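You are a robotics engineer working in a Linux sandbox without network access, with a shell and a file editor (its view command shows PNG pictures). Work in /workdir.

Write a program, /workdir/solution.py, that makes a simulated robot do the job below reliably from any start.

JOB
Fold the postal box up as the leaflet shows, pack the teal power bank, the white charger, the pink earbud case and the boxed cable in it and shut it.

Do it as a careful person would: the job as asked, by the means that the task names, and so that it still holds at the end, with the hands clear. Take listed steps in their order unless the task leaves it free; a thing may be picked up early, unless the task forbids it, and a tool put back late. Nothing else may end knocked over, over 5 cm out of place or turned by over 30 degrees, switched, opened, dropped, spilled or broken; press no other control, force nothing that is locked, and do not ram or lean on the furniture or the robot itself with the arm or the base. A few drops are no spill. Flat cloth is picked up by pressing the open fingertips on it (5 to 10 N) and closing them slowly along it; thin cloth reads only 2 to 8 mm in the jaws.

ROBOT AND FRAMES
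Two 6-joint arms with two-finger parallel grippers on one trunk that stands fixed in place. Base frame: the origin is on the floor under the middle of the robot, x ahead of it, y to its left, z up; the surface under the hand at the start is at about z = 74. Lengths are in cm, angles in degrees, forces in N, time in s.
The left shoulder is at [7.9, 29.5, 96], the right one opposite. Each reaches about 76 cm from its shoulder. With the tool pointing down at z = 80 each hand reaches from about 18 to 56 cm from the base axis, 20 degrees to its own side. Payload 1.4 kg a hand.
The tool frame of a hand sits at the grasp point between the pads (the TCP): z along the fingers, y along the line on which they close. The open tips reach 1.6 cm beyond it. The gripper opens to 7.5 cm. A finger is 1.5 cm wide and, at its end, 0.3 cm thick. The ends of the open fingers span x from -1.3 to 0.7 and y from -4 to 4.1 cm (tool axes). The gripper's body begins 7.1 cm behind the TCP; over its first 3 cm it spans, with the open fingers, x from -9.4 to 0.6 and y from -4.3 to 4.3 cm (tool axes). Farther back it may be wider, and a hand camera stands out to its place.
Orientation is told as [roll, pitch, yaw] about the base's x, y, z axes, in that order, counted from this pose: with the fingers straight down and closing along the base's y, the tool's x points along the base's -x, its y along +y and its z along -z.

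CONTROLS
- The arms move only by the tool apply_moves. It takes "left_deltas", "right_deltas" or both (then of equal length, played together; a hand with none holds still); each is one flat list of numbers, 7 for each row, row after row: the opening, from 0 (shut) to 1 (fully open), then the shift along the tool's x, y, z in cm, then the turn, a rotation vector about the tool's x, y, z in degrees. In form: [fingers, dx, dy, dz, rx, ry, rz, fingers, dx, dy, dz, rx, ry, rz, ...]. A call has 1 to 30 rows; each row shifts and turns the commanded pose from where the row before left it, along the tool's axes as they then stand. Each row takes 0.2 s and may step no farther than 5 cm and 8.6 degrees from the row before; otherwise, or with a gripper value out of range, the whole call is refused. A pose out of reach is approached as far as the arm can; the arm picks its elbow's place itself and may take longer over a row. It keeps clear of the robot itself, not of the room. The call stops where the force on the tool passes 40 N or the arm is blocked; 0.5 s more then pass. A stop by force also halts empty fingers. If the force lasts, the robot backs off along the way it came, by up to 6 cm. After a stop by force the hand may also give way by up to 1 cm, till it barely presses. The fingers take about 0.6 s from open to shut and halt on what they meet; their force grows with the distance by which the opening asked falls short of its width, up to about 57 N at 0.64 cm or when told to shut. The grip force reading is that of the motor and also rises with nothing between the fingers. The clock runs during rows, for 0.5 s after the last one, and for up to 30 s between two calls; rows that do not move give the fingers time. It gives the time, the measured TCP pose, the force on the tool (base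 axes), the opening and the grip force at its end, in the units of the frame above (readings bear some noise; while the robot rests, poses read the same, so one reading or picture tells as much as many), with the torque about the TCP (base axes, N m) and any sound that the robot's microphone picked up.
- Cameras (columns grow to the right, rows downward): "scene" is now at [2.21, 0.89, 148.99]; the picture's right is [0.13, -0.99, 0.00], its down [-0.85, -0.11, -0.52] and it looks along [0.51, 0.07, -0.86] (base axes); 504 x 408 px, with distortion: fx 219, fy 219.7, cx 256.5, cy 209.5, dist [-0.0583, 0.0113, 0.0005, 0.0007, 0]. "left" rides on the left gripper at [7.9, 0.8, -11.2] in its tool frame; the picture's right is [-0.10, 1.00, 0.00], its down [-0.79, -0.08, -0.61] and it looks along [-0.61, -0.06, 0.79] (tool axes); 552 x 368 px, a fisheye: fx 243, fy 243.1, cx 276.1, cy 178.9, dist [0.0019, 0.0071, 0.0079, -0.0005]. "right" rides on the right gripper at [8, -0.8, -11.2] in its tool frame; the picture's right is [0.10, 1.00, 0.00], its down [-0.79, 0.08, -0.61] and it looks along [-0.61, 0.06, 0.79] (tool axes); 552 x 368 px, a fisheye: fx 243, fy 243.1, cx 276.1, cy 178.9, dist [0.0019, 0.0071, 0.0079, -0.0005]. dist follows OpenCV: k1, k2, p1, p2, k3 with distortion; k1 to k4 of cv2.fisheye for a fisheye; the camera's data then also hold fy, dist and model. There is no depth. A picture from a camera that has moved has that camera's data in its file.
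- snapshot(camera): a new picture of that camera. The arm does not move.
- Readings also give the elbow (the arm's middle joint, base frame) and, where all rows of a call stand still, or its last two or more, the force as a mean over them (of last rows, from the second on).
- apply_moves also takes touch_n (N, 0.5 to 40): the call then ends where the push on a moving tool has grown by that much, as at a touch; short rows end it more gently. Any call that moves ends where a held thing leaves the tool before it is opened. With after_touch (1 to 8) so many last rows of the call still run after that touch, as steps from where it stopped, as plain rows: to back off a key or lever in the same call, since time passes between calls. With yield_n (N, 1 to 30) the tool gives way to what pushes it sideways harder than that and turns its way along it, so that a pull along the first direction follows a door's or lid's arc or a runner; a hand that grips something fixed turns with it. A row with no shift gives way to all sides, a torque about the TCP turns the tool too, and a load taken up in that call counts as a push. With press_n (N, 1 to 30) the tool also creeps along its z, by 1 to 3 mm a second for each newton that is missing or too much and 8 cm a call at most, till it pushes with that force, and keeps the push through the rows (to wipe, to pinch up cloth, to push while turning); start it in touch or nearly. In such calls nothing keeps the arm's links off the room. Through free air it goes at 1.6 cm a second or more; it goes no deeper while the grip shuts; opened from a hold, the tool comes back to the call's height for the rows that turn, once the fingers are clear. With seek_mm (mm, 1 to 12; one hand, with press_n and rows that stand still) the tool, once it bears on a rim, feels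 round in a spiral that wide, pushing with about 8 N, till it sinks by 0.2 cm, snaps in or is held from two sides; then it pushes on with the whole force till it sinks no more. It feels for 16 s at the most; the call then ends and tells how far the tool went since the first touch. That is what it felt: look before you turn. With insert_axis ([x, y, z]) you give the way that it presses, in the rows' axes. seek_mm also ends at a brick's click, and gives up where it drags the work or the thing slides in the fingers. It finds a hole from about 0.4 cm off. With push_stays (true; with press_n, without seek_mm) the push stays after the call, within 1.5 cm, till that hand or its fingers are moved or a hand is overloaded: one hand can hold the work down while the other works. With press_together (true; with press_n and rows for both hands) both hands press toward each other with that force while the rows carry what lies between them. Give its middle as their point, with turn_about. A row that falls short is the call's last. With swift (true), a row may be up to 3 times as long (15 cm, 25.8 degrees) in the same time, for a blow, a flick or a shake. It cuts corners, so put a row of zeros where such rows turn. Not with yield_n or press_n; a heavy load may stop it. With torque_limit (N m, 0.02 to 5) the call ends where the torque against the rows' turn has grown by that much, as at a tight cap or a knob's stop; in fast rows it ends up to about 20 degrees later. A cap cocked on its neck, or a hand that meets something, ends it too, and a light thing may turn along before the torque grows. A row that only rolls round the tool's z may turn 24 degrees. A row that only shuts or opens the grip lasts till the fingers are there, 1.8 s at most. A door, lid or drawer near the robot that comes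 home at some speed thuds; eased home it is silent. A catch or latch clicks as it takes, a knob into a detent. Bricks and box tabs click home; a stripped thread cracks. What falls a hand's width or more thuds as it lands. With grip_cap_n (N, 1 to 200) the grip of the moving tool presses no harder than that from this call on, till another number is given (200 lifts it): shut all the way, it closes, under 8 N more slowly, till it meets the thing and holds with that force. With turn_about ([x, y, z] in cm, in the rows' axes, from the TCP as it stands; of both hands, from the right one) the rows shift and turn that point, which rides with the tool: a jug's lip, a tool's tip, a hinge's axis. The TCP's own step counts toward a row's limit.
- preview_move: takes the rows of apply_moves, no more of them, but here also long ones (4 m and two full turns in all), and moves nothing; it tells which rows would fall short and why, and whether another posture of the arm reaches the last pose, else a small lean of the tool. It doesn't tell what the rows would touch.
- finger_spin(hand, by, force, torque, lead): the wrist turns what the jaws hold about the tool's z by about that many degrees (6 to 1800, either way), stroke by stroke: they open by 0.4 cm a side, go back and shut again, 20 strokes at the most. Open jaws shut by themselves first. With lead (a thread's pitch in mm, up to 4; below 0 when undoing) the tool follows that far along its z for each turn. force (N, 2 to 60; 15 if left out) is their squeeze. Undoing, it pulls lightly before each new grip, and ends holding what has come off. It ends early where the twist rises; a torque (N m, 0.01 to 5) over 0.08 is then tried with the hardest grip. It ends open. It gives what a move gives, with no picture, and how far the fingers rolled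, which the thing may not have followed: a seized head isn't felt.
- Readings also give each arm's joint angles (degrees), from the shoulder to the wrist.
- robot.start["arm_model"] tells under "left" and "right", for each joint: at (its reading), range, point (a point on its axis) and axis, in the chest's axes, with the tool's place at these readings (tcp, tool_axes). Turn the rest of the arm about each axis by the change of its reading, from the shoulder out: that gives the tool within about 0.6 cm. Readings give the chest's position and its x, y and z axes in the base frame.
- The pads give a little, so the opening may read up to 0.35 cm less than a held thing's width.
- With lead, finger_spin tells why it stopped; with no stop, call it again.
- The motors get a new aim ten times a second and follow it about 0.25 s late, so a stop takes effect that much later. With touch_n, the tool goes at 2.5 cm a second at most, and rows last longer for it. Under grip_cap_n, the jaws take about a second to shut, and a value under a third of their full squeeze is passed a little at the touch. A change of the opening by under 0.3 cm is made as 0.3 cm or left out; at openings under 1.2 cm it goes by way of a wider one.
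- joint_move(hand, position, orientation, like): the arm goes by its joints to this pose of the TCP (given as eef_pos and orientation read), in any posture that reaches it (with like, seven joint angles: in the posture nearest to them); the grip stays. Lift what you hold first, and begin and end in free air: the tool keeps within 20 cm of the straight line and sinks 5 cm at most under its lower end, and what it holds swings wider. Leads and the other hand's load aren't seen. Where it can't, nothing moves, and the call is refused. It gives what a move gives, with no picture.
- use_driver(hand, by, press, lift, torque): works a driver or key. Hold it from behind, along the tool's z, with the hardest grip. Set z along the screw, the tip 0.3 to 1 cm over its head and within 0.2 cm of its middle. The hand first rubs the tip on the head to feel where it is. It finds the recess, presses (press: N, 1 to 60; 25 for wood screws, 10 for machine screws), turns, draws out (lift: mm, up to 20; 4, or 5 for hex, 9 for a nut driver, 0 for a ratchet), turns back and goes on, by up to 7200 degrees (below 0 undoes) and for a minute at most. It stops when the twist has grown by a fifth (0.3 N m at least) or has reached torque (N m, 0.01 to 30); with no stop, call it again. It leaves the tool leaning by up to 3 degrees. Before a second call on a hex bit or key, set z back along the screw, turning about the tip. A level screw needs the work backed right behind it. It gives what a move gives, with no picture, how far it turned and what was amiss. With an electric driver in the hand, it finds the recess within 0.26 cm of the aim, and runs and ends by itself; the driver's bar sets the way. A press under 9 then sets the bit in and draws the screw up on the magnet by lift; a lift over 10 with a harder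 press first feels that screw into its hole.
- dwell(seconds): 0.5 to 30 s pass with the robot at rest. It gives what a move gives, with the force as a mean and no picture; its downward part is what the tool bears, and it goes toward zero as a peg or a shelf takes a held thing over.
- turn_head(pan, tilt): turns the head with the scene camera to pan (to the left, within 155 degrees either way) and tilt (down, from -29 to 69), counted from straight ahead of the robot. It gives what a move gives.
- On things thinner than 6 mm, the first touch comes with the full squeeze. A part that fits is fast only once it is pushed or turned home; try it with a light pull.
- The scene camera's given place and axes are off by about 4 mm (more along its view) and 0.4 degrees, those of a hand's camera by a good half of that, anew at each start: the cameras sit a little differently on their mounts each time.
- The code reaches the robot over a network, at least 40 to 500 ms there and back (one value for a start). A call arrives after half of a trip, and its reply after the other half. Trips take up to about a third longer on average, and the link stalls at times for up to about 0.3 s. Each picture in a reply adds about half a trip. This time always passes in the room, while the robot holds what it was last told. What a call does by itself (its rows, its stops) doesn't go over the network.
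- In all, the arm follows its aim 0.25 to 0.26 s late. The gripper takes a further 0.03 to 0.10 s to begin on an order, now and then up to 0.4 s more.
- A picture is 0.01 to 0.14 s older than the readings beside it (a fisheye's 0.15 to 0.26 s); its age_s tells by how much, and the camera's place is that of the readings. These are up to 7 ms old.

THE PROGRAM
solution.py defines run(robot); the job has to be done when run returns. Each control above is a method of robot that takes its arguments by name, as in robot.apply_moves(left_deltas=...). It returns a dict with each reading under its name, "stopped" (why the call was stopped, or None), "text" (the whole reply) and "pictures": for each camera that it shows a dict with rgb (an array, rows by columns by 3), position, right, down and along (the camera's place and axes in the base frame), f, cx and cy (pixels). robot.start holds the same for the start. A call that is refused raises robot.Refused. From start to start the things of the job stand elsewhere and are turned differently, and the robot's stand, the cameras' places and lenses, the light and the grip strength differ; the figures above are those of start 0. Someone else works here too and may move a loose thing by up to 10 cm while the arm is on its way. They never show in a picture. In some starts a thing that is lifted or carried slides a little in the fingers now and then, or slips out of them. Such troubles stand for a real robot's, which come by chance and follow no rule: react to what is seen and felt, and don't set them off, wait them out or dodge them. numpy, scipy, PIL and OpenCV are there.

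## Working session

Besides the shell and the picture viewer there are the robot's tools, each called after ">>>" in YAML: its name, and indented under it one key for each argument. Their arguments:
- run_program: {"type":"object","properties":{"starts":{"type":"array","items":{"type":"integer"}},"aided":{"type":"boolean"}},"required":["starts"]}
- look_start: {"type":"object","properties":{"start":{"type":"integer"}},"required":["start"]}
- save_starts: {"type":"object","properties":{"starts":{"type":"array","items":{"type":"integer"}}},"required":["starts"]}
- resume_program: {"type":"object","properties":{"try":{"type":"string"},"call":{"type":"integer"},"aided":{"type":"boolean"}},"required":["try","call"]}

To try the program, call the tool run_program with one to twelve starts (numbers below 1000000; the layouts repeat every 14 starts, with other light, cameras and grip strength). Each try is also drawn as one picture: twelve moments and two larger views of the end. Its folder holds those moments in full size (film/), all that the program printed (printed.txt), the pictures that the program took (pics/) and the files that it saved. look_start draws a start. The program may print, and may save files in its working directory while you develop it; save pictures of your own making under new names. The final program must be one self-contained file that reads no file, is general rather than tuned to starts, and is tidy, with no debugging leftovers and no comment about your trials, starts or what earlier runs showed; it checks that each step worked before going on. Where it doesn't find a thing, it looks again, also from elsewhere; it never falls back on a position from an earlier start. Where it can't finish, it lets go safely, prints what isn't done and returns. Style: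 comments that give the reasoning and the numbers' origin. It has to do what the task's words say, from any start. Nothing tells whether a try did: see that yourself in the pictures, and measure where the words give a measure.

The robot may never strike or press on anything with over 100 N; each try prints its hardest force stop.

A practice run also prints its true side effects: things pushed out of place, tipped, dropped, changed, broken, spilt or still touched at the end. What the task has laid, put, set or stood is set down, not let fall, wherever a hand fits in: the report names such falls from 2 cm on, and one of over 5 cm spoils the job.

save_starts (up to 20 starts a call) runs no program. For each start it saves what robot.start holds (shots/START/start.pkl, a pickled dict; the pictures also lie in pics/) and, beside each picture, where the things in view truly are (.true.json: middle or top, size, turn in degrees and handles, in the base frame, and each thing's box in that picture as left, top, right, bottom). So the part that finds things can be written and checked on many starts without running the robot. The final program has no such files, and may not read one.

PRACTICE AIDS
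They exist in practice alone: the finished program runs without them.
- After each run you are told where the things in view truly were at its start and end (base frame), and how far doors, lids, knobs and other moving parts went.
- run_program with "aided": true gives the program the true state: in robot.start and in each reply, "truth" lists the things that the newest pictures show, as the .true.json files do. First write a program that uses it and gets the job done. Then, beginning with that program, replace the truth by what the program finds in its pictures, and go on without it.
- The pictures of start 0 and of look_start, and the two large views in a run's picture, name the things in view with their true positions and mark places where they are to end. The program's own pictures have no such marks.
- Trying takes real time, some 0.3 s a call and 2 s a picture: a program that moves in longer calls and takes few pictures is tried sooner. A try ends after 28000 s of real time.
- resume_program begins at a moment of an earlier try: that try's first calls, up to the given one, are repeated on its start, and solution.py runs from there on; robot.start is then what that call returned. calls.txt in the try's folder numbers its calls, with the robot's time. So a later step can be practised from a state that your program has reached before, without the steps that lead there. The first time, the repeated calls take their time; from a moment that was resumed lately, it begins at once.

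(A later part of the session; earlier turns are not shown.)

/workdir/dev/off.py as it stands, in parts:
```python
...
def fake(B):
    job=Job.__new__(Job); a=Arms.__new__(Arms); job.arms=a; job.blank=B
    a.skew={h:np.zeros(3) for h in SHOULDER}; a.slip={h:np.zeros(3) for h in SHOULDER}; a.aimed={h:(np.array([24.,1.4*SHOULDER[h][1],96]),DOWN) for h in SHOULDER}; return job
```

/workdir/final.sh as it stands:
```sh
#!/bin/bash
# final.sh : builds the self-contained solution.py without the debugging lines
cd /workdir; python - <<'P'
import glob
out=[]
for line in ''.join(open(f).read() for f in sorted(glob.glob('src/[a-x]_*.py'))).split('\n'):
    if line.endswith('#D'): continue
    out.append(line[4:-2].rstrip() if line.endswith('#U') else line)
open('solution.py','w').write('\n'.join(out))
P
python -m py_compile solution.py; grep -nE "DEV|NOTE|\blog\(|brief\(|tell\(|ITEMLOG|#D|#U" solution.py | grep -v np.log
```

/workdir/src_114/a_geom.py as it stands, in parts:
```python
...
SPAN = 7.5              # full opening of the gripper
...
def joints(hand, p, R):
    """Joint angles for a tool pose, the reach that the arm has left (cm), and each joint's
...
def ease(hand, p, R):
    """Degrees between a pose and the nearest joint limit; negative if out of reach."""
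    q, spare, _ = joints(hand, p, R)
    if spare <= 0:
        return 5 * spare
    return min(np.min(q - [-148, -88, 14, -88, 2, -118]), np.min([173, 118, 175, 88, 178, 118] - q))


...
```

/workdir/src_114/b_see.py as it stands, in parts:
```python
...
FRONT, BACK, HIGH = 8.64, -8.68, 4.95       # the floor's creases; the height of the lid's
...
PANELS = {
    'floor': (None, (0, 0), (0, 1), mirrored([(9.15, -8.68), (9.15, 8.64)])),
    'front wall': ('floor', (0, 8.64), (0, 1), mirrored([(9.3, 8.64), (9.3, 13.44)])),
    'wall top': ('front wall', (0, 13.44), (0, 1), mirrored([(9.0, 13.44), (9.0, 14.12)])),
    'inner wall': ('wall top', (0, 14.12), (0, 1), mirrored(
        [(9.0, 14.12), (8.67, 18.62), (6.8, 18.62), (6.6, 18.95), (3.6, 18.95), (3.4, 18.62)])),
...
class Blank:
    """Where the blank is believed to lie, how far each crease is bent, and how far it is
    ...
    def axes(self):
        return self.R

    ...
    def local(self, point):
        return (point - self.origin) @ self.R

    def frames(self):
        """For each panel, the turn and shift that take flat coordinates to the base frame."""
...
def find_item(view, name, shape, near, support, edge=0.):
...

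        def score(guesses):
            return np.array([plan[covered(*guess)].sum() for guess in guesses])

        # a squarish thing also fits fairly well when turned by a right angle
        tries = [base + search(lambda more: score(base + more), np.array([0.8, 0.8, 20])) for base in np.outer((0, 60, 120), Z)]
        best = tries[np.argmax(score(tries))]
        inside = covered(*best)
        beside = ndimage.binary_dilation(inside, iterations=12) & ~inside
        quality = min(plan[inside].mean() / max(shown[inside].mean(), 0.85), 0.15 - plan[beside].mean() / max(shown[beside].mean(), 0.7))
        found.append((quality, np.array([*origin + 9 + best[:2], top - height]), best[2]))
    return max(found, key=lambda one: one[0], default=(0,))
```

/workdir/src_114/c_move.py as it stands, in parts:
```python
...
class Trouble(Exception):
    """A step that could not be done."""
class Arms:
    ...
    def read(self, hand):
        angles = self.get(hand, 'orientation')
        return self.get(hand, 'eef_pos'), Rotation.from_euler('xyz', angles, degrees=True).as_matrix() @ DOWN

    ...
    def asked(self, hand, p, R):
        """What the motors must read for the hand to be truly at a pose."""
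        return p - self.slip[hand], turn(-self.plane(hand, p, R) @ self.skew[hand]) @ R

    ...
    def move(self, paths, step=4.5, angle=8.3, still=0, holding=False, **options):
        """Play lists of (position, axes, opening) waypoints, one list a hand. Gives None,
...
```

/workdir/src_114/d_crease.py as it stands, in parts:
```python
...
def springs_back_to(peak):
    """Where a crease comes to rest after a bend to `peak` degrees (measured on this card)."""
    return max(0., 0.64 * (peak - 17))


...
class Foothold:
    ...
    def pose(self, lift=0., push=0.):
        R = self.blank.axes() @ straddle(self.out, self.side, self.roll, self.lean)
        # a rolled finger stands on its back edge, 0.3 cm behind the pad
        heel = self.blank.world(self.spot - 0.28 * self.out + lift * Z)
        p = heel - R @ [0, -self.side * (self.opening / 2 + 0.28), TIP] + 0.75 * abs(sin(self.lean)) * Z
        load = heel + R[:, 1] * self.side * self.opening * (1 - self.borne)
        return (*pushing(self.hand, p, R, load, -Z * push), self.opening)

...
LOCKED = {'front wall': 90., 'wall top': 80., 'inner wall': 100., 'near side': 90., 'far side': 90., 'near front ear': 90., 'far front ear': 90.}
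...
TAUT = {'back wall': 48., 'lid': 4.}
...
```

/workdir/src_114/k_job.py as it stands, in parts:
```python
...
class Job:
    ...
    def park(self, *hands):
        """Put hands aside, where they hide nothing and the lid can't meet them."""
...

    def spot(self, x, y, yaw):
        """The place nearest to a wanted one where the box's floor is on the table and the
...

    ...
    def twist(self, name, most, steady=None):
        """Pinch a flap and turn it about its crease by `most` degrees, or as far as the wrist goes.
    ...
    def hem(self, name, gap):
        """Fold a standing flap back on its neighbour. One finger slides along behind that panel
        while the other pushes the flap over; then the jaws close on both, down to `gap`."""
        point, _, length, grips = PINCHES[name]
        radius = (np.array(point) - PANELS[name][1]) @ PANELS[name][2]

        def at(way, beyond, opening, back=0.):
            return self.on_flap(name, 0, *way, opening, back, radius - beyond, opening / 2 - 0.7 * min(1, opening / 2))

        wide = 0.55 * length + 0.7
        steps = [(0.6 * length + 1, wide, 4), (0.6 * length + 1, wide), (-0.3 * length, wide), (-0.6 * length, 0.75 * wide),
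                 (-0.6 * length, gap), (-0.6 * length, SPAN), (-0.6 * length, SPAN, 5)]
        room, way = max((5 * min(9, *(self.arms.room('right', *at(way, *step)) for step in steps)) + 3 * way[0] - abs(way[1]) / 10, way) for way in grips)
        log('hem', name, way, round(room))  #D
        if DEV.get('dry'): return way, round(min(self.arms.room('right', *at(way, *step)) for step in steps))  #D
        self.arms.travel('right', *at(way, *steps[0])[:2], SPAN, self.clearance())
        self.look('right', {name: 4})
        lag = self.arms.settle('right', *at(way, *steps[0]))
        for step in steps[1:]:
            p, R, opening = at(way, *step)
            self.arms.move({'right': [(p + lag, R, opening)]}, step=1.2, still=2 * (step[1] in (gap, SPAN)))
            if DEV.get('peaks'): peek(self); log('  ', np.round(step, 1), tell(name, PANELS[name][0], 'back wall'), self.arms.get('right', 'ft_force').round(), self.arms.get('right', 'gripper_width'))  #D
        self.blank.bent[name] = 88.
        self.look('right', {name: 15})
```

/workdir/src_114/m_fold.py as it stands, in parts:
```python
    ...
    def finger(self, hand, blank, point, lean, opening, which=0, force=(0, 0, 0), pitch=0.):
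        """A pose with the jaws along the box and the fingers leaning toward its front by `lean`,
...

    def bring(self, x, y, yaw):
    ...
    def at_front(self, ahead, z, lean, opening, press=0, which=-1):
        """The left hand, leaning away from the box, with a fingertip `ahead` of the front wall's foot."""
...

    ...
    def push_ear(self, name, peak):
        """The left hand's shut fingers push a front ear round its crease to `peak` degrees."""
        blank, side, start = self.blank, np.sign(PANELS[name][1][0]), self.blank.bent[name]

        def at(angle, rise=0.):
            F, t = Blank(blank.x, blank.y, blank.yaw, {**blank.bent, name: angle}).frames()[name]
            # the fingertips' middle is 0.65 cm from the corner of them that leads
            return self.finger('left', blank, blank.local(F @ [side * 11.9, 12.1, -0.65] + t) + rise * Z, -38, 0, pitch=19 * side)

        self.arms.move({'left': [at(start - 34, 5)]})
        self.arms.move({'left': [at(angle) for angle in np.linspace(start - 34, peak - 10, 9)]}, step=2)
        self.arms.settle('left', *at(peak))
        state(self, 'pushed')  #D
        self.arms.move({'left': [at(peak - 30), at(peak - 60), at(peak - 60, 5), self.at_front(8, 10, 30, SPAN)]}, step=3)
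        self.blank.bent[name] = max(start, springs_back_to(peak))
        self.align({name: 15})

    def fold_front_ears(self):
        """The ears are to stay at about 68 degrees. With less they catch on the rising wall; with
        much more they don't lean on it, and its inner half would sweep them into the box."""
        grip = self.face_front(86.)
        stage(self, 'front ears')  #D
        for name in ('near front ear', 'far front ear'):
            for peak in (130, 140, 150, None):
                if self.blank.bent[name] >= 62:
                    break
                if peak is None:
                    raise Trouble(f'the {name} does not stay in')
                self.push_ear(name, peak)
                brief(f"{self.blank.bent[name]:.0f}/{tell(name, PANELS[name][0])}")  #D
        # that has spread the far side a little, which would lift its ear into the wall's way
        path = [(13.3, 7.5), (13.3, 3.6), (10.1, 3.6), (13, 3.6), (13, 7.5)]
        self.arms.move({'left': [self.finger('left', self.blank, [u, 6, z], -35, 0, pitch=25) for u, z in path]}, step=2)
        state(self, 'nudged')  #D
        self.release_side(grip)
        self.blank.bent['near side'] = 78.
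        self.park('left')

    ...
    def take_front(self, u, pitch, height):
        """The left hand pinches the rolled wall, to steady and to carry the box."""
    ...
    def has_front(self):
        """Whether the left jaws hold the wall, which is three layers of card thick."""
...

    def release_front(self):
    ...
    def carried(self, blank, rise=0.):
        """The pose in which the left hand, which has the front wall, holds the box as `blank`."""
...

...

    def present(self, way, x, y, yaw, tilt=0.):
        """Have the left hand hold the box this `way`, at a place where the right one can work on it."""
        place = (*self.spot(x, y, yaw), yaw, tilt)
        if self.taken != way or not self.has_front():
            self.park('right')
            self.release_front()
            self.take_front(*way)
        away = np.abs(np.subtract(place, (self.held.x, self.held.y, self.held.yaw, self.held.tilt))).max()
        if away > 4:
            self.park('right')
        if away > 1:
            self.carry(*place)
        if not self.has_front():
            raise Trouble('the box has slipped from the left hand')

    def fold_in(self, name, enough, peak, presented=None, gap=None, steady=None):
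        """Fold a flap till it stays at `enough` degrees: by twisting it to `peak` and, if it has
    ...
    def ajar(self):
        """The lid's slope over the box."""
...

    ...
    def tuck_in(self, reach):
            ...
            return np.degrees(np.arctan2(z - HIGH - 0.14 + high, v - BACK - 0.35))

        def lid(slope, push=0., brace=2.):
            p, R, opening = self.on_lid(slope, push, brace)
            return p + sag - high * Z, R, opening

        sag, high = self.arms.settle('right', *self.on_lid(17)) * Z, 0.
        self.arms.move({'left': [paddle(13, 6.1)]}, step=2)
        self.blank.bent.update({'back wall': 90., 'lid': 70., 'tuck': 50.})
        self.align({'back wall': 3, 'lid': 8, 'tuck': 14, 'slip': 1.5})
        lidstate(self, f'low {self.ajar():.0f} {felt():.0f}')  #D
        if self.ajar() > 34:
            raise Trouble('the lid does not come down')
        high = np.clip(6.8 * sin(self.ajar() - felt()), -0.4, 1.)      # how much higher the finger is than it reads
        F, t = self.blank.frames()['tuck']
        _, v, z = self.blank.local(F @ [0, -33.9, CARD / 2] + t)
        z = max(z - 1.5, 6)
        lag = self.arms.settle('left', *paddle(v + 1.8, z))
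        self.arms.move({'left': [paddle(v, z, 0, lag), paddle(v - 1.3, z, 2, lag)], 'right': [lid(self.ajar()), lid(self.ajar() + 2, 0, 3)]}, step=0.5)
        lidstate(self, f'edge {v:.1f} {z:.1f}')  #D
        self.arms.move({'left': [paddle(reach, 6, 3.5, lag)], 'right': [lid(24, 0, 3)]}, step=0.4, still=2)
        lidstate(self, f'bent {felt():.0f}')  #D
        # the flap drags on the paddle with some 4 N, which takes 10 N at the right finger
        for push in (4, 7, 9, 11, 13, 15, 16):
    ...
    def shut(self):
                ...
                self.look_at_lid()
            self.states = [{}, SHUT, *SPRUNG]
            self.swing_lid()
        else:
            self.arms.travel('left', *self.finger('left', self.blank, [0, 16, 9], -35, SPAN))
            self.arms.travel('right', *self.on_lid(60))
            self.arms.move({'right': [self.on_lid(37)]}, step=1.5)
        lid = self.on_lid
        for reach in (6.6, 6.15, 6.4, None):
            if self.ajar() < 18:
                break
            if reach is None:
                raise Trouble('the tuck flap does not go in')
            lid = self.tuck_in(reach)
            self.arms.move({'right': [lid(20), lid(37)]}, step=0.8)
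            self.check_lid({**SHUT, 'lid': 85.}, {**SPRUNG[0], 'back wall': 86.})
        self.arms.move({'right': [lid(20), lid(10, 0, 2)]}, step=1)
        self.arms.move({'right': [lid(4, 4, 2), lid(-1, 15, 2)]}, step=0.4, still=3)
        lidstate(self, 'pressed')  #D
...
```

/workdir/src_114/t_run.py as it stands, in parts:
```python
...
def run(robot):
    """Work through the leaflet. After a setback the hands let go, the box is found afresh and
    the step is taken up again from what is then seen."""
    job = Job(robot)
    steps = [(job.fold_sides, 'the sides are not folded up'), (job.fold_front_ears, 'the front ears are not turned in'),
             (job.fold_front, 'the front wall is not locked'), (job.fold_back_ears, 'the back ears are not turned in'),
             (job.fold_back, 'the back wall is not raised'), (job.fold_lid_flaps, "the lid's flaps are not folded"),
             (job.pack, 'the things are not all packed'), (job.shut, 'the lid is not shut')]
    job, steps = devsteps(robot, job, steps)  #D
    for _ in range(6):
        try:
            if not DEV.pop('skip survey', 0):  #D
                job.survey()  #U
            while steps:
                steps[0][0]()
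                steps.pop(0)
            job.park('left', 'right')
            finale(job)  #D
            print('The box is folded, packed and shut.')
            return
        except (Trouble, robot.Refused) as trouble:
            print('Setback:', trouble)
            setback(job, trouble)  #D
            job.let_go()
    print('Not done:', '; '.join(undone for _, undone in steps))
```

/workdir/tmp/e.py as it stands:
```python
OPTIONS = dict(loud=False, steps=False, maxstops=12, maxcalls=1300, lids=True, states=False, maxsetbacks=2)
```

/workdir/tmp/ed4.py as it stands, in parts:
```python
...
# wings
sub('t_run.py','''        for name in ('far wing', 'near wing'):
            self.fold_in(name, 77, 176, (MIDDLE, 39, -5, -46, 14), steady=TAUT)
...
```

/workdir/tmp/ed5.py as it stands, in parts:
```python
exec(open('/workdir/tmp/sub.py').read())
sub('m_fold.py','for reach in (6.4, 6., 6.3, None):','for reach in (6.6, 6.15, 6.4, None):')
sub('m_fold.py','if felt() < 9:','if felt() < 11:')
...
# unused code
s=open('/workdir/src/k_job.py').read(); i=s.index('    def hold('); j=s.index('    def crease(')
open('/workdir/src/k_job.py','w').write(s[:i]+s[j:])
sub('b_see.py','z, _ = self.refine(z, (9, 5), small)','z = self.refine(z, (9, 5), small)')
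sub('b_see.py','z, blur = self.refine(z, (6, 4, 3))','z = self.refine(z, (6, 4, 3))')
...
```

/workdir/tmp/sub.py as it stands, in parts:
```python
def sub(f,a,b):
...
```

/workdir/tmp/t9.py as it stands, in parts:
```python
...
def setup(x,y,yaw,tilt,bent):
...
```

View /workdir/tmp/o.png

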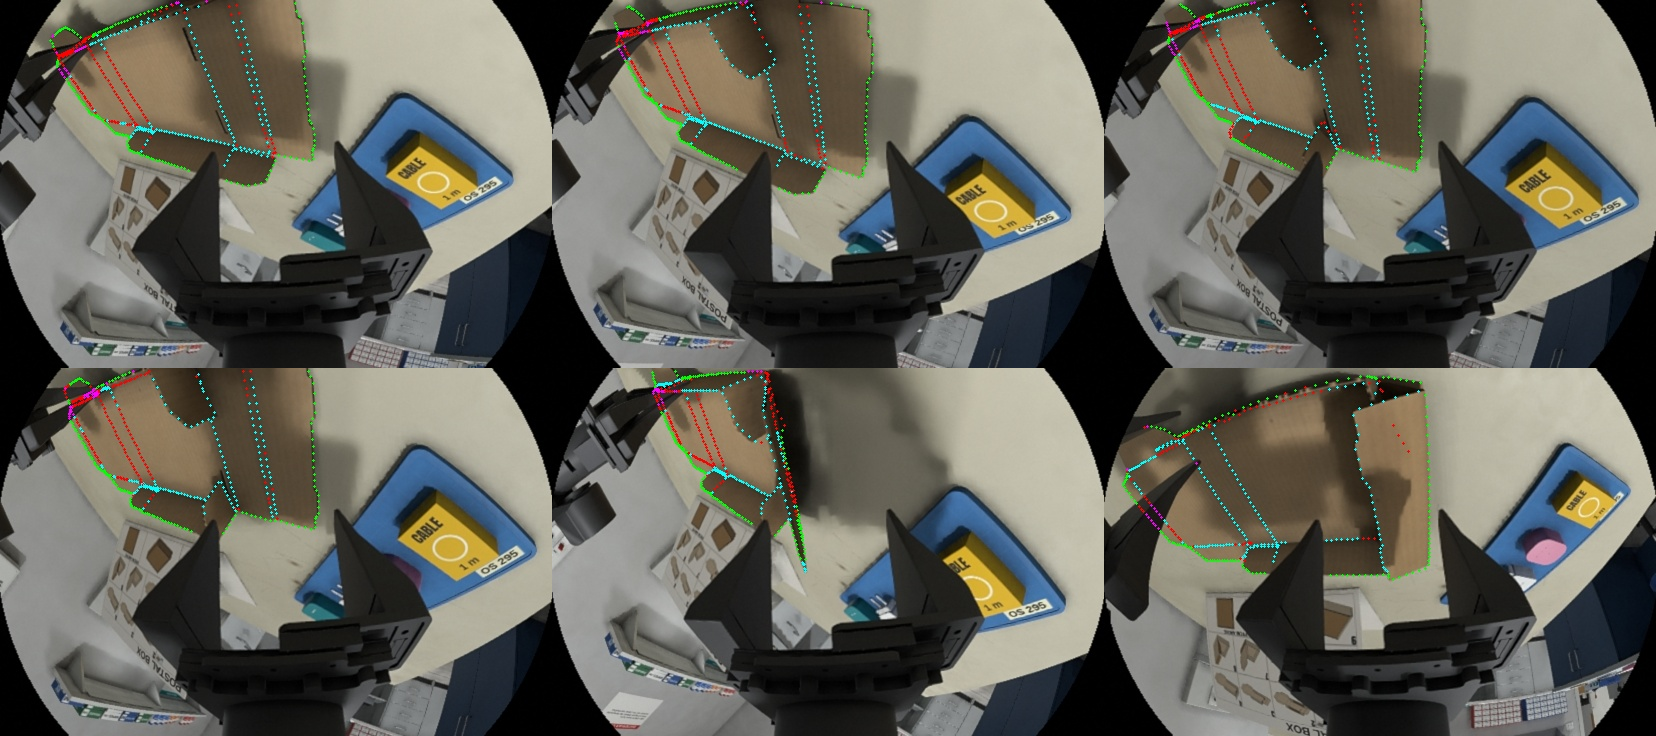

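```bash
cd /workdir; sed -n 425,462p src/b_see.py; cat > tmp/ed.py <<'P'
exec(open('/workdir/tmp/sub.py').read())
sub('b_see.py', """        beside = ndimage.binary_dilation(inside, iterations=12) & ~inside
""", """        beside = ndimage.binary_dilation(inside, iterations=12) & ~inside
        if not beside.any():
            continue
""")
sub('k_job.py', "room, way = max((5 * min(9,", "_, way = max((5 * min(9,")
sub('k_job.py', "log('hem', name, way, round(room))  #D", "log('hem', name, way)  #D")
# ears
sub('m_fold.py', '''        """The left hand's shut fingers push a front ear round its crease to `peak` degrees."""
        blank, side, start = self.blank, np.sign(PANELS[name][1][0]), self.blank.bent[name]
''', '''        """The left hand's shut fingers push a front ear round its crease, in or out, to `peak` degrees."""
        blank, side, start = self.blank, np.sign(PANELS[name][1][0]), self.blank.bent[name]
        way, lean = (1, -38) if peak > start else (-1, -8)
''')
sub('m_fold.py', "blank.local(F @ [side * 11.9, 12.1, -0.65] + t) + rise * Z, -38, 0, pitch=19 * side)", "blank.local(F @ [side * 11.9, 12.1, -0.65 * way] + t) + rise * Z, lean, 0, pitch=19 * side)")
sub('m_fold.py', """        self.arms.move({'left': [at(start - 34, 5)]})
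        self.arms.move({'left': [at(angle) for angle in np.linspace(start - 34, peak - 10, 9)]}, step=2)""",
"""        self.arms.move({'left': [at(start - 34 * way, 5)]})
        self.arms.move({'left': [at(angle) for angle in np.linspace(start - 34 * way, peak - 10 * way, 9)]}, step=2)""")
sub('m_fold.py', """[at(peak - 30), at(peak - 60), at(peak - 60, 5), self.at_front(8, 10, 30, SPAN)]}, step=3)
        self.blank.bent[name] = max(start, springs_back_to(peak))""",
"""[at(peak - 30 * way), at(peak - 60 * way), at(peak - 60 * way, 5), self.at_front(8, 10, 30, SPAN)]}, step=3)
        self.blank.bent[name] = max(start, springs_back_to(peak)) if way > 0 else peak + 25""")
sub('m_fold.py', """            for peak in (130, 140, 150, None):
                if self.blank.bent[name] >= 62:
                    break
                if peak is None:
                    raise Trouble(f'the {name} does not stay in')
                self.push_ear(name, peak)
""", """            peak = 130
            for pushes in range(5):
                if 62 <= self.blank.bent[name] < 83:
                    break
                if pushes == 4:
                    raise Trouble(f'the {name} does not stay as it should')
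                too_far = self.blank.bent[name] >= 83
                self.push_ear(name, 55 - 13 * pushes if too_far else min(peak, 150))
                peak += -25 if too_far else 10
""")
# reach
sub('m_fold.py', """        place = (*self.spot(x, y, yaw), yaw, tilt)
        if self.taken != way or not self.has_front():
            self.park('right')
            self.release_front()
            self.take_front(*way)
""", """        if self.taken != way or not self.has_front():
            self.park('right')
            self.release_front()
            if self.arms.ease('left', *self.at_front(7, 10, 30, SPAN)) < 2 or self.spare(self.at_front(0, 2, 0, 0)) < 1:
                self.bring(40, -12, 0)
                self.park('right')
            self.take_front(*way)
        # where the tray pushes the box aside it also comes nearer, lest the arm be stretched right out
        for nearer in np.arange(0, 6, 0.5):
            place = (*self.spot(x - nearer, y, yaw), yaw, tilt)
            if self.spare(self.carried(Blank(*place[:3], tilt=tilt), 0.4)) > 1:
                break
""")
sub('m_fold.py', """    def present(self, way""", '''    def spare(self, pose):
        """The reach that the left arm has left at a pose."""
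        return joints('left', *self.arms.asked('left', *pose[:2]))[1]

    def present(self, way''')
# tuck
sub('m_fold.py', """        self.blank.bent.update({'back wall': 90., 'lid': 70., 'tuck': 50.})
""", """        # a lid that has stayed low has its flap standing on the front wall
        self.blank.bent.update({'back wall': 90., 'lid': 70., 'tuck': 50.} if self.ajar() > 20 else {'back wall': 90., 'lid': 75., 'tuck': 92.})
""")
sub('m_fold.py', """        for reach in (6.6, 6.15, 6.4, None):
            if self.ajar() < 18:
                break""", """        for reach in (6.3, 5.9, 6.1, None):
            if self.ajar() < 10:        # at 14 degrees the flap's edge is level with the wall's top
                break""")
# attempts
sub('t_run.py', """    for _ in range(6):
        try:""", """    setbacks = 0
    while setbacks < 3:     # for each step
        try:""")
sub('t_run.py', """                steps.pop(0)
""", """                steps, setbacks = steps[1:], 0
""")
sub('t_run.py', """            print('Setback:', trouble)
""", """            print('Setback:', trouble)
            setbacks += 1
""")
P
python tmp/ed.py; cat > tmp/w3.py <<'P'
exec(open('/workdir/dev/off.py').read())
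BENT={**LOCKED,'near back ear':88,'far back ear':88,'back wall':35,'lid':7}
B0=Blank(40,-12,0); job=fake(B0)
p,R,_=job.finger('left',B0,[0,FRONT-0.35,2],0,0,pitch=18); job.grip=(B0.local(p),B0.axes().T@R)
for sk in ((0,0,0),(-2.3,-3.9,1.6),(2.3,4.5,1)):
  job.arms.skew['left']=np.array(sk,float)
  print(sk,[(pl,round(job.spare(job.carried(Blank(*pl[:3],tilt=pl[3]),.4)),1)) for pl in ((43.5,-5,-44,17),(43.5,-11.5,-44,17),(41,-8.7,-44,17),(40,-9,-44,17),(39,-5,-46,14),(39,-8.5,-46,14),(41,-12,0,0),(41,-16,0,0))])
  for pl in ((40,-14,0),(40,-18,0),(41,-19,0),(42,-20,0),(44.9,-14.6,-32),(43,-15,0),(39,-6,0)):
    job.blank=Blank(*pl)
    print('  ',pl,round(job.arms.ease('left',*job.at_front(7,10,30,SPAN))),round(job.spare(job.at_front(0,2,0,0)),1),round(job.spare(job.finger('left',job.blank,[0,FRONT-.35,7],0,0,pitch=18)),1),round(job.spare(job.finger('left',job.blank,[-4,FRONT-.35,7],0,0,pitch=30)),1))
job.arms.skew['left']=np.zeros(3)
for y in (-14,-18):
  B=Blank(40,y,0,{'near side':86,'far side':72}); out=[]
  for name in ('near front ear','far front ear'):
    side=np.sign(PANELS[name][1][0])
    for a,r in ((119,5),(119,0),(80,0),(42,0),(100,5)):
        F,t=Blank(40,y,0,{**B.bent,name:a}).frames()[name]
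        out.append(round(job.arms.ease('left',*job.finger('left',B,B.local(F@[side*11.9,12.1,.65]+t)+r*Z,-8,0,pitch=19*side))))
  print(y,out)
P
python tmp/w3.py
```

```text
def colour_votes(view, name):
    """For each pixel: 1 if it has a thing's colour, -1 if it has another, 0 if it can't tell."""
    red, yellow = view.red + 0.035, view.yellow + 0.115     # from white rather than from the table
    hue, saturation = np.degrees(np.arctan2(yellow, red)) % 360, np.hypot(red, yellow)
    if ITEMS[name][2]:
        low, high, least = ITEMS[name][2]
        like = np.float32((hue > low) & (hue < high) & (saturation > least) & (view.light > np.log(18)))
        unlike = 1 - like
    else:
        # the charger's top outshines the table; its sides take on the colour of what it lies on
        bright = np.interp(view.light - np.percentile(view.light[view.open > 0], 85), [-1.1, -0.6, 0], [0, 0.55, 1])
        like = np.float32(bright * (saturation < 0.075))
        unlike = 1. * ((saturation > 0.25) | (abs(view.red) < 0.04) & (abs(view.yellow) < 0.04) | (view.card > 0.8))
    like = cv2.morphologyEx(like, cv2.MORPH_CLOSE, np.ones((5, 5)))     # over the print
    return view.open * (like - unlike * (1 - like) * np.maximum(view.armless, view.light > np.log(70)))


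def find_item(view, name, shape, near, support, edge=0.):
    """Look for a thing on the table, which begins at x = `edge`, within 13 cm of the points `near`.
    `support` tells the height of its foot at a place. Gives how well it fits (up to 1), the
    middle of its foot and the heading of its long side."""
    (length, width, height, cut), votes, eye = shape, colour_votes(view, name), view.camera()[0]
    spots = grid(*(np.arange(min(along) - 15, max(along) + 15, 0.4) for along in np.transpose(near)), TABLE + 2.4)
    like = np.maximum(sample(votes, view.project(spots)), 0)
    blobs = ndimage.gaussian_filter(like, 3) - ndimage.gaussian_filter(like, 9)
    blobs *= distance.cdist(spots.reshape(-1, 3)[:, :2], near).min(axis=1).reshape(blobs.shape) < 13
    peaks = (blobs == ndimage.maximum_filter(blobs, 11)) & (blobs > 0.15) & (spots[..., 0] > edge)
    corners = np.array([(a * (length / 2 - cut * k), b * (width / 2 - cut * (1 - k))) for a in (-1, 1) for b in (-1, 1) for k in (0, 1)])
    cell, found = 0.1, []
    for spot in spots[peaks][np.argsort(-blobs[peaks])[:3]]:
        # the picture as it falls on the plane of the thing's top
        top = support(spot) + height
        origin = (eye + (spot - eye) * (eye[2] - top) / (eye[2] - spot[2]))[:2] - 9
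        uv = view.project(grid(*(origin[:, None] + np.arange(0, 18, cell)), top))
        plan, shown = sample(votes, uv), sample(view.open, uv)

        def covered(x, y, heading):
(0, 0, 0) [((43.5, -5, -44, 17), 2.9), ((43.5, -11.5, -44, 17), -0.1), ((41, -8.7, -44, 17), 3.5), ((40, -9, -44, 17), 4.2), ((39, -5, -46, 14), 6.7), ((39, -8.5, -46, 14), 5.0), ((41, -12, 0, 0), 7.3), ((41, -16, 0, 0), 4.3)]
   (40, -14, 0) 57 6.7 5.6 11.2
   (40, -18, 0) 62 3.6 2.5 7.8
   (41, -19, 0) 65 2.2 1.2 6.5
   (42, -20, 0) 69 0.8 -0.2 5.2
   (44.9, -14.6, -32) -9 -0.3 -1.1 8.1
   (43, -15, 0) 66 4.0 2.9 8.9
   (39, -6, 0) 49 13.1 11.9 18.3
(-2.3, -3.9, 1.6) [((43.5, -5, -44, 17), 1.1), ((43.5, -11.5, -44, 17), -1.9), ((41, -8.7, -44, 17), 1.6), ((40, -9, -44, 17), 2.4), ((39, -5, -46, 14), 4.9), ((39, -8.5, -46, 14), 3.2), ((41, -12, 0, 0), 5.7), ((41, -16, 0, 0), 2.7)]
   (40, -14, 0) 62 5.1 4.0 9.8
   (40, -18, 0) 67 2.0 1.0 6.4
   (41, -19, 0) 67 0.6 -0.4 5.1
   (42, -20, 0) 66 -0.8 -1.8 3.8
   (44.9, -14.6, -32) -18 -1.9 -2.7 6.5
   (43, -15, 0) 65 2.4 1.3 7.5
   (39, -6, 0) 54 11.5 10.3 16.8
(2.3, 4.5, 1) [((43.5, -5, -44, 17), 4.6), ((43.5, -11.5, -44, 17), 1.6), ((41, -8.7, -44, 17), 5.2), ((40, -9, -44, 17), 5.9), ((39, -5, -46, 14), 8.5), ((39, -8.5, -46, 14), 6.8), ((41, -12, 0, 0), 9.2), ((41, -16, 0, 0), 6.2)]
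   (40, -14, 0) 52 8.6 7.5 13.2
   (40, -18, 0) 57 5.6 4.5 9.8
   (41, -19, 0) 61 4.2 3.1 8.5
   (42, -20, 0) 64 2.8 1.7 7.2
   (44.9, -14.6, -32) -2 1.6 0.8 10.0
   (43, -15, 0) 61 5.9 4.8 10.8
   (39, -6, 0) 44 15.0 13.8 20.2Traceback (most recent call last):
  File "/workdir/tmp/w3.py", line 17, in <module>
    F,t=Blank(40,y,0,{**B.bent,name:a}).frames()[name]
        ~~~~~~~~~~~~~~~~~~~~~~~~~~~~~~~~~~~~~~^^
  File "<string>", line 201, in frames
KeyError: 'floor'
```

```bash
cd /workdir; cat > tmp/ed.py <<'P'
exec(open('/workdir/tmp/sub.py').read())
sub('m_fold.py', """            if self.arms.ease('left', *self.at_front(7, 10, 30, SPAN)) < 2 or self.spare(self.at_front(0, 2, 0, 0)) < 1:
                self.bring(40, -12, 0)
""", """            over = self.finger('left', self.blank, [way[0], FRONT, 7], 0, 0, pitch=way[1])
            if self.spare(over) < 0.5 or self.arms.ease('left', *self.at_front(7, 10, 30, SPAN)) < 2:
                self.bring(40, -12, 0)      # the right hand fetches it
""")
P
python tmp/ed.py; sed -i "s/B=Blank(40,y,0,{'near side':86,'far side':72}); out/B=Blank(40,y,0); B.bent.update({'near side':86,'far side':72}); out/" tmp/w3.py; python tmp/w3.py | tail -2; grep -n "class Blank" -A22 src/b_see.py; ./mk.sh tmp/e.py; (M=4 timeout 100 python dev/mock.py 23 5 2>&1 | tail -25)
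```

```text
-14 [-2, 4, 10, 18, 0, 29, 37, 48, 50, 36]
-18 [-15, -12, -7, 9, -13, -5, -1, 32, 40, 6]
72:class Blank:
73-    """Where the blank is believed to lie, how far each crease is bent, and how far it is
74-    tipped over the floor's front edge. With arrays for numbers it is many guesses at once."""
75-
76-    def __init__(self, x, y, yaw, bent=None, tilt=0.):
77-        self.x, self.y, self.yaw, self.tilt = x, y, yaw, tilt
78-        self.bent = dict(bent or dict.fromkeys(PANELS, 0.))
79-        self.R = about(Z, yaw) @ about(-X, tilt)
80-        self.origin = np.stack([x, y, TABLE + 0 * x], -1) + FRONT * (about(Z, yaw) - self.R)[..., 1]
81-
82-    def axes(self):
83-        return self.R
84-
85-    def world(self, point):
86-        return np.asarray(point, float) @ self.R.T + self.origin
87-
88-    def local(self, point):
89-        return (point - self.origin) @ self.R
90-
91-    def frames(self):
92-        """For each panel, the turn and shift that take flat coordinates to the base frame."""
93-        frames = {None: (self.R, self.origin)}
94-        for name, (parent, crease, out, _) in PANELS.items():
79/? 79/? p 72/?,? 72/?,? clicks 8 90/?,?,? 53/? 88/? 53/? 88/? 35,7/?,? 84/? 84/? Setback: the near wing is out of reach
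calls 157 time 311
```

```bash
cd /workdir; cat > tmp/ed.py <<'P'
exec(open('/workdir/tmp/sub.py').read())
sub('m_fold.py', "else (-1, -8)", "else (-1, -22)")
sub('m_fold.py', "55 - 13 * pushes if", "65 - 13 * pushes if")
sub('m_fold.py', "else peak + 25", "else peak + 15")
P
python tmp/ed.py; cat dev/mock.py | head -70; cat > tmp/w4.py <<'P'
exec(open('/workdir/tmp/t9.py').read().split('for pose in')[0])
from multiprocessing import Pool
def f(a):
    x,y,yaw,tilt=a
    job=setup(x,y,yaw,tilt,{**BENT,'far wing':88})
    sp=job.spare(job.arms.aimed['left'])
    try: r=job.twist('near wing',176,TAUT)
    except Exception as e: r=(0,0,0)
    return f'{max(r[0],0):3d}/{max(r[2],-9):2d}s{sp:4.1f}'
with Pool(2) as p:
  for yaw,tilt in ((-44,17),(-36,17),(-50,17),(-44,12)):
    print(yaw,tilt)
    for y in (-5,-7,-9,-11,-13):
        print(y,' | '.join(p.map(f,[(x,y,yaw,tilt) for x in (38,39,40,41,42,43.5)])),flush=True)
P
time python tmp/w4.py
```

```text
"""Runs the job against an ideal robot, with looks that give the nominal outcome; reports tight poses."""
import sys,inspect,os
exec(open('/workdir/dev/off.py').read()); os.chdir('/workdir/tmp')
DEV.update(loud=False,draw=False); EDGE=float(sys.argv[1]); TRAYY=float(sys.argv[2]) if len(sys.argv)>2 else 20
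class Mock:
    class Refused(Exception): pass
    def __init__(s):
        s.pose={'left':(np.array([33.,21,95]),DOWN),'right':(np.array([32.,-8,95]),DOWN)}; s.w={'left':7.5,'right':7.5}; s.start=s.reply(); s.time=0; s.stop=.8
    def reply(s):
        d={'stopped':None,'text':'heard: click'}
        for h,(p,R) in s.pose.items():
            d.update({h+'_eef_pos':p,h+'_orientation':Rotation.from_matrix(R@DOWN).as_euler('xyz',degrees=True),h+'_gripper_width':max(s.w[h],.8*(h=='left')),h+'_grip_force':0,h+'_ft_force':Z*18,h+'_ft_torque':0*Z})
        return d
    def apply_moves(s,**k):
        n=len(k.get('left_deltas') or k['right_deltas'])//7; s.time+=.2*n+.8
        for i in range(n):
            for h in s.pose:
                if h+'_deltas' in k:
                    r=np.array(k[h+'_deltas'][7*i:7*i+7]); p,R=s.pose[h]; s.pose[h]=(p+R@r[1:4],R@turn(r[4:])); s.w[h]=r[0]*7.5
            for h,o in (('left','right'),('right','left')):
                if h+'_deltas' in k:
                    e,g=ease(h,*s.pose[h]),4*gap(balls(h,*s.pose[h]),balls(o,*s.pose[o]))
                    key=(STAGE[0],h,'<'.join(f'{f.function}' + f':{f.lineno}'*(j==0) for j,f in enumerate([f for f in inspect.stack(0)[3:8] if f.function not in ('move','travel','settle','shift','f')][:2])))
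                    if min(e,g)<float(os.environ.get("M",3)): TIGHT[key]=min(TIGHT.get(key,(9,)),(round(min(e,g)),'ease' if e<g else 'gap'))
        return s.reply()
    def __getattr__(s,k): return lambda **kw:s.reply()
TIGHT={}; STAGE=['']
def stage(job,name):
    if name!='bring': STAGE[0]=name
def lidstate(*a): pass
def finale(job): print('calls',job.robot.calls,'time',round(job.robot.r.time))
def look(self,hand,doubt=None,states=({},)):
    at=self.held or self.blank; self.blank=Blank(at.x,at.y,at.yaw,self.blank.bent,at.tilt)
    self.blank.bent.update(states[0])
    if 'wing' in ''.join(doubt or {}) and 20 in doubt.values(): self.blank.bent[list(doubt)[0]]=84
    pass
def survey(self):
    self.park('left','right'); self.blank=Blank(max(44,EDGE+14),-13,5); self.edge=EDGE
    c=np.array([[33,TRAYY-7],[65,TRAYY-7],[65,TRAYY+7],[33,TRAYY+7]]); self.tray=np.linspace(c,np.roll(c,-1,axis=0),30,axis=1).reshape(-1,2); self.hover('far side',8)
def stroke(self,name): self.blank.bent[name]=79.
WHERE={n:[np.array([x,TRAYY,74.7]),90] for n,x in zip(ITEMS,(60,53,46,38))}
def find(self,view,name,near):
    self.shapes[name]=ITEMS[name][0]; return WHERE[name] if distance.cdist([WHERE[name][0][:2]],near).min()<13 else None
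Job.find=find
def itemnote(*a): pass
Job.look,Job.survey,Job.stroke=look,survey,stroke; Arms.view=lambda s,c:None; Job.has=lambda s,n:True
_st,_dn=Job.stow,Job.draw_nearer
def stow(s,n): _st(s,n); u,v,f=ITEMS[n][1]; WHERE[n]=[s.blank.world([u,v,CARD]),f+s.blank.yaw]
def dn(s,n,p): _dn(s,n,p); WHERE[n][0]=WHERE[n][0]-8*X
Job.stow,Job.draw_nearer=stow,dn
OPTIONS=dict(loud=False,maxsetbacks=0)
if os.environ.get('SHUT'):
    x,y,yaw,b,l=map(float,os.environ['SHUT'].split(','))
    def survey(self):
        self.park('left','right'); self.blank=Blank(x,y,yaw); self.blank.bent.update({**LOCKED,'back wall':b,'lid':l,'tuck':52,'near wing':87,'far wing':87,'near back ear':88,'far back ear':88}); self.edge=EDGE
    Job.survey=survey; Job.set_down=lambda s:None; OPTIONS['first']='shut'
try: run(Mock())
finally:
    for k,v in TIGHT.items(): print(*k,v)
-44 17
-5 176/-9s 7.9 | 176/12s 7.0 | 176/15s 6.1 | 176/17s 5.2 | 176/19s 4.3 | 176/19s 2.9
-7 176/-9s 6.9 | 176/12s 6.1 | 176/15s 5.2 | 176/17s 4.3 | 176/20s 3.4 | 176/19s 2.1
-9 176/-9s 5.9 | 176/12s 5.1 | 176/15s 4.2 | 176/17s 3.4 | 176/20s 2.5 | 176/20s 1.2
-11 176/-9s 4.9 | 176/12s 4.0 | 176/15s 3.2 | 176/17s 2.4 | 176/20s 1.5 | 176/20s 0.2
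-13 176/10s 3.8 | 176/13s 2.9 | 176/15s 2.1 | 176/17s 1.3 | 176/20s 0.5 | 176/20s-0.8
-36 17
-5 176/13s10.2 | 176/15s 9.3 | 176/17s 8.4 | 176/20s 7.5 | 176/19s 6.6 | 176/18s 5.3
-7 176/13s 9.3 | 176/15s 8.4 | 176/17s 7.5 | 176/19s 6.6 | 176/20s 5.8 | 176/19s 4.4
-9 176/13s 8.3 | 176/15s 7.4 | 176/17s 6.6 | 176/19s 5.7 | 176/20s 4.8 | 176/19s 3.5
-11 176/-9s 7.2 | 176/15s 6.4 | 176/15s 5.5 | 176/16s 4.7 | 176/17s 3.8 | 176/19s 2.5
-13 176/-9s 6.1 | 176/-9s 5.2 | 176/-9s 4.4 | 176/-9s 3.6 | 176/-9s 2.8 |  81/18s 1.5
-50 17
-5 176/-9s 6.1 | 176/-9s 5.2 | 176/13s 4.4 | 176/16s 3.5 | 176/18s 2.6 | 176/18s 1.2
-7 176/-9s 5.2 | 176/-9s 4.3 | 176/13s 3.5 | 176/16s 2.6 | 176/19s 1.7 | 176/19s 0.3
-9 176/-9s 4.2 | 176/-9s 3.3 | 176/13s 2.5 | 176/16s 1.6 | 176/19s 0.7 | 176/20s-0.6
-11 176/-9s 3.1 | 176/10s 2.3 | 176/13s 1.5 | 176/16s 0.6 | 176/19s-0.2 | 176/20s-1.5
-13 176/-9s 2.0 | 176/10s 1.2 | 176/13s 0.4 | 176/16s-0.5 | 176/19s-1.3 | 176/21s-2.6
-44 12
-5 176/-9s 8.4 | 176/-9s 7.5 | 176/-9s 6.7 | 176/11s 5.8 | 176/14s 4.9 | 176/18s 3.6
-7 176/-9s 7.4 | 176/-9s 6.5 | 176/-9s 5.7 | 176/11s 4.8 | 176/14s 4.0 | 176/18s 2.6
-9 176/-9s 6.3 | 176/-9s 5.5 | 176/-9s 4.6 | 176/12s 3.8 | 176/14s 2.9 | 176/18s 1.7
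-11 176/-9s 5.1 | 176/-9s 4.3 | 176/10s 3.5 | 176/12s 2.7 | 176/13s 1.9 | 176/18s 0.6
-13 176/-9s 3.9 | 176/-9s 3.2 | 176/-9s 2.4 | 176/-9s 1.6 | 176/14s 0.8 | 176/16s-0.5
real	0m2.344s
user	0m4.351s
sys	0m0.063s
```

```bash
cd /workdir; ./mk.sh tmp/e.py; (M=2 timeout 100 python dev/mock.py 23 11 2>&1 | tail -12) & (M=2 timeout 100 python dev/mock.py 32 20 2>&1 | tail -12 > tmp/m2.txt); wait; cat tmp/m2.txt; sed -n '/def tuck_in/,$p' src/m_fold.py | grep -v '#D$' | tail -48
```

```text
79/? 79/? p 72/?,? 72/?,? clicks 8 90/?,?,? 53/? 88/? 53/? 88/? 35,7/?,? 84/? 84/? 84/? 84/? 53/? boxe in pink in whit in teal hook teal in ajar 7/?,?,? ajar 0/?,?,? calls 273 time 557
The box is folded, packed and shut.
79/? 79/? p 72/?,? 72/?,? clicks 8 90/?,?,? 53/? 88/? 53/? 88/? 35,7/?,? 84/? 84/? 84/? 84/? 53/? boxe in pink in whit in teal hook teal in ajar 7/?,?,? ajar 0/?,?,? calls 289 time 578
The box is folded, packed and shut.
        # the flap drags on the paddle with some 4 N, which takes 10 N at the right finger
        for push in (4, 7, 9, 11, 13, 15, 16):
            self.arms.move({'right': [lid(felt() - 3, push)]}, step=0.3, still=1)
            if felt() < 11:
                break
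        # lower than this, a flap that has stayed outside would lose its crease
        self.arms.move({'left': [paddle(reach + 0.8, 6, 0, lag), paddle(12, 6.5, 0, lag)], 'right': [lid(max(felt(), 7)), lid(7)]}, step=0.6)
        return lid

    def check_lid(self, *states):
        """Measure how far the lid stands open."""
        p, R, _ = self.finger('left', self.blank, [0, 16, 9], -35, 0)
        self.arms.move({'left': [(p, R, None), (p, R, SPAN)]}, step=2)
        self.align({'back wall': 3, 'lid': 6, 'tuck': 6, 'slip': 1.5}, states)
        return self.ajar()

    def shut(self):
        """The lid has no catch. The tuck flap is in if the lid stays down when the finger on it
        is lifted; only then is it pressed home."""
        if self.ajar() > 20:
            self.set_down()
            self.park('left')
            self.look_at_lid()
            if self.slope() < 20:
                self.raise_back()
                self.set_down()
                self.look_at_lid()
            self.states = [{}, SHUT, *SPRUNG]
            self.swing_lid()
        else:
            self.arms.travel('left', *self.finger('left', self.blank, [0, 16, 9], -35, SPAN))
            self.arms.travel('right', *self.on_lid(60))
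            self.arms.move({'right': [self.on_lid(37)]}, step=1.5)
        lid = self.on_lid
        for reach in (6.3, 5.9, 6.1, None):
            if self.ajar() < 10:        # at 14 degrees the flap's edge is level with the wall's top
                break
            if reach is None:
                raise Trouble('the tuck flap does not go in')
            lid = self.tuck_in(reach)
            self.arms.move({'right': [lid(20), lid(37)]}, step=0.8)
            self.check_lid({**SHUT, 'lid': 85.}, {**SPRUNG[0], 'back wall': 86.})
        self.arms.move({'right': [lid(20), lid(10, 0, 2)]}, step=1)
        self.arms.move({'right': [lid(4, 4, 2), lid(-1, 15, 2)]}, step=0.4, still=3)
        self.arms.move({'right': [lid(2), lid(20)]}, step=0.8)
        self.arms.move({'right': [self.on_lid(37), self.on_lid(70), self.behind(self.blank, 75, 45, SPAN, 14)]}, step=1.5)
        if self.check_lid(SHUT, SPRUNG[0]) > 6:
            raise Trouble('the lid does not stay shut')
```

```bash
cd /workdir; cat > tmp/ed.py <<'P'
exec(open('/workdir/tmp/sub.py').read())
sub('m_fold.py', """            raise Trouble('the lid does not come down')
""", """            raise Trouble('the lid does not come down')
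        if self.ajar() < 8:
            return lid      # the flap is in after all
""")
sub('m_fold.py', "if self.ajar() < 10:        # at", "if self.ajar() < 10.5:      # at")
P
python tmp/ed.py; cp -r src src_115; ./final.sh; python -m pyflakes solution.py 2>/dev/null | head; sed -n 1,30p solution.py; tail -32 solution.py; wc -l solution.py
```

```text
253:        # log(red / green) and log(green / blue) ignore shadows
import copy
import re

import cv2
import numpy as np
from scipy import ndimage
from scipy.spatial import distance
from scipy.spatial.transform import Rotation

# ---------------------------------------------------------------- geometry

X, Y, Z = np.eye(3)
TABLE = 74.0            # height of the work surface, as the task gives it
TIP = 1.6               # the fingertips reach this far beyond the TCP
SPAN = 7.5              # full opening of the gripper
DOWN = np.diag([-1., 1., -1.])      # tool axes at orientation [0, 0, 0]
SHOULDER = {'left': np.array([6., 30., 96.]), 'right': np.array([6., -30., 96.])}


def sin(deg):
    return np.sin(np.radians(deg))


def cos(deg):
    return np.cos(np.radians(deg))


def unit(v):
    return v / np.maximum(np.linalg.norm(v, axis=-1, keepdims=True), 1e-9)

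        if self.arms.opening['right'] < 3:
            self.arms.shift('right', 0, 3.5, still=3)
        self.arms.shift('right', 4 * Z, step=1.5)
        self.park('right')
        self.release_front()
        self.arms.shift('left', 3 * Z, step=1.5, grip_cap_n=200)
        self.park('left')


def run(robot):
    """Work through the leaflet. After a setback the hands let go, the box is found afresh and
    the step is taken up again from what is then seen."""
    job = Job(robot)
    steps = [(job.fold_sides, 'the sides are not folded up'), (job.fold_front_ears, 'the front ears are not turned in'),
             (job.fold_front, 'the front wall is not locked'), (job.fold_back_ears, 'the back ears are not turned in'),
             (job.fold_back, 'the back wall is not raised'), (job.fold_lid_flaps, "the lid's flaps are not folded"),
             (job.pack, 'the things are not all packed'), (job.shut, 'the lid is not shut')]
    setbacks = 0
    while setbacks < 3:     # for each step
        try:
            job.survey()
            while steps:
                steps[0][0]()
                steps, setbacks = steps[1:], 0
            job.park('left', 'right')
            print('The box is folded, packed and shut.')
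            return
        except (Trouble, robot.Refused) as trouble:
            print('Setback:', trouble)
            setbacks += 1
            job.let_go()
    print('Not done:', '; '.join(undone for _, undone in steps))
1900 solution.py
```

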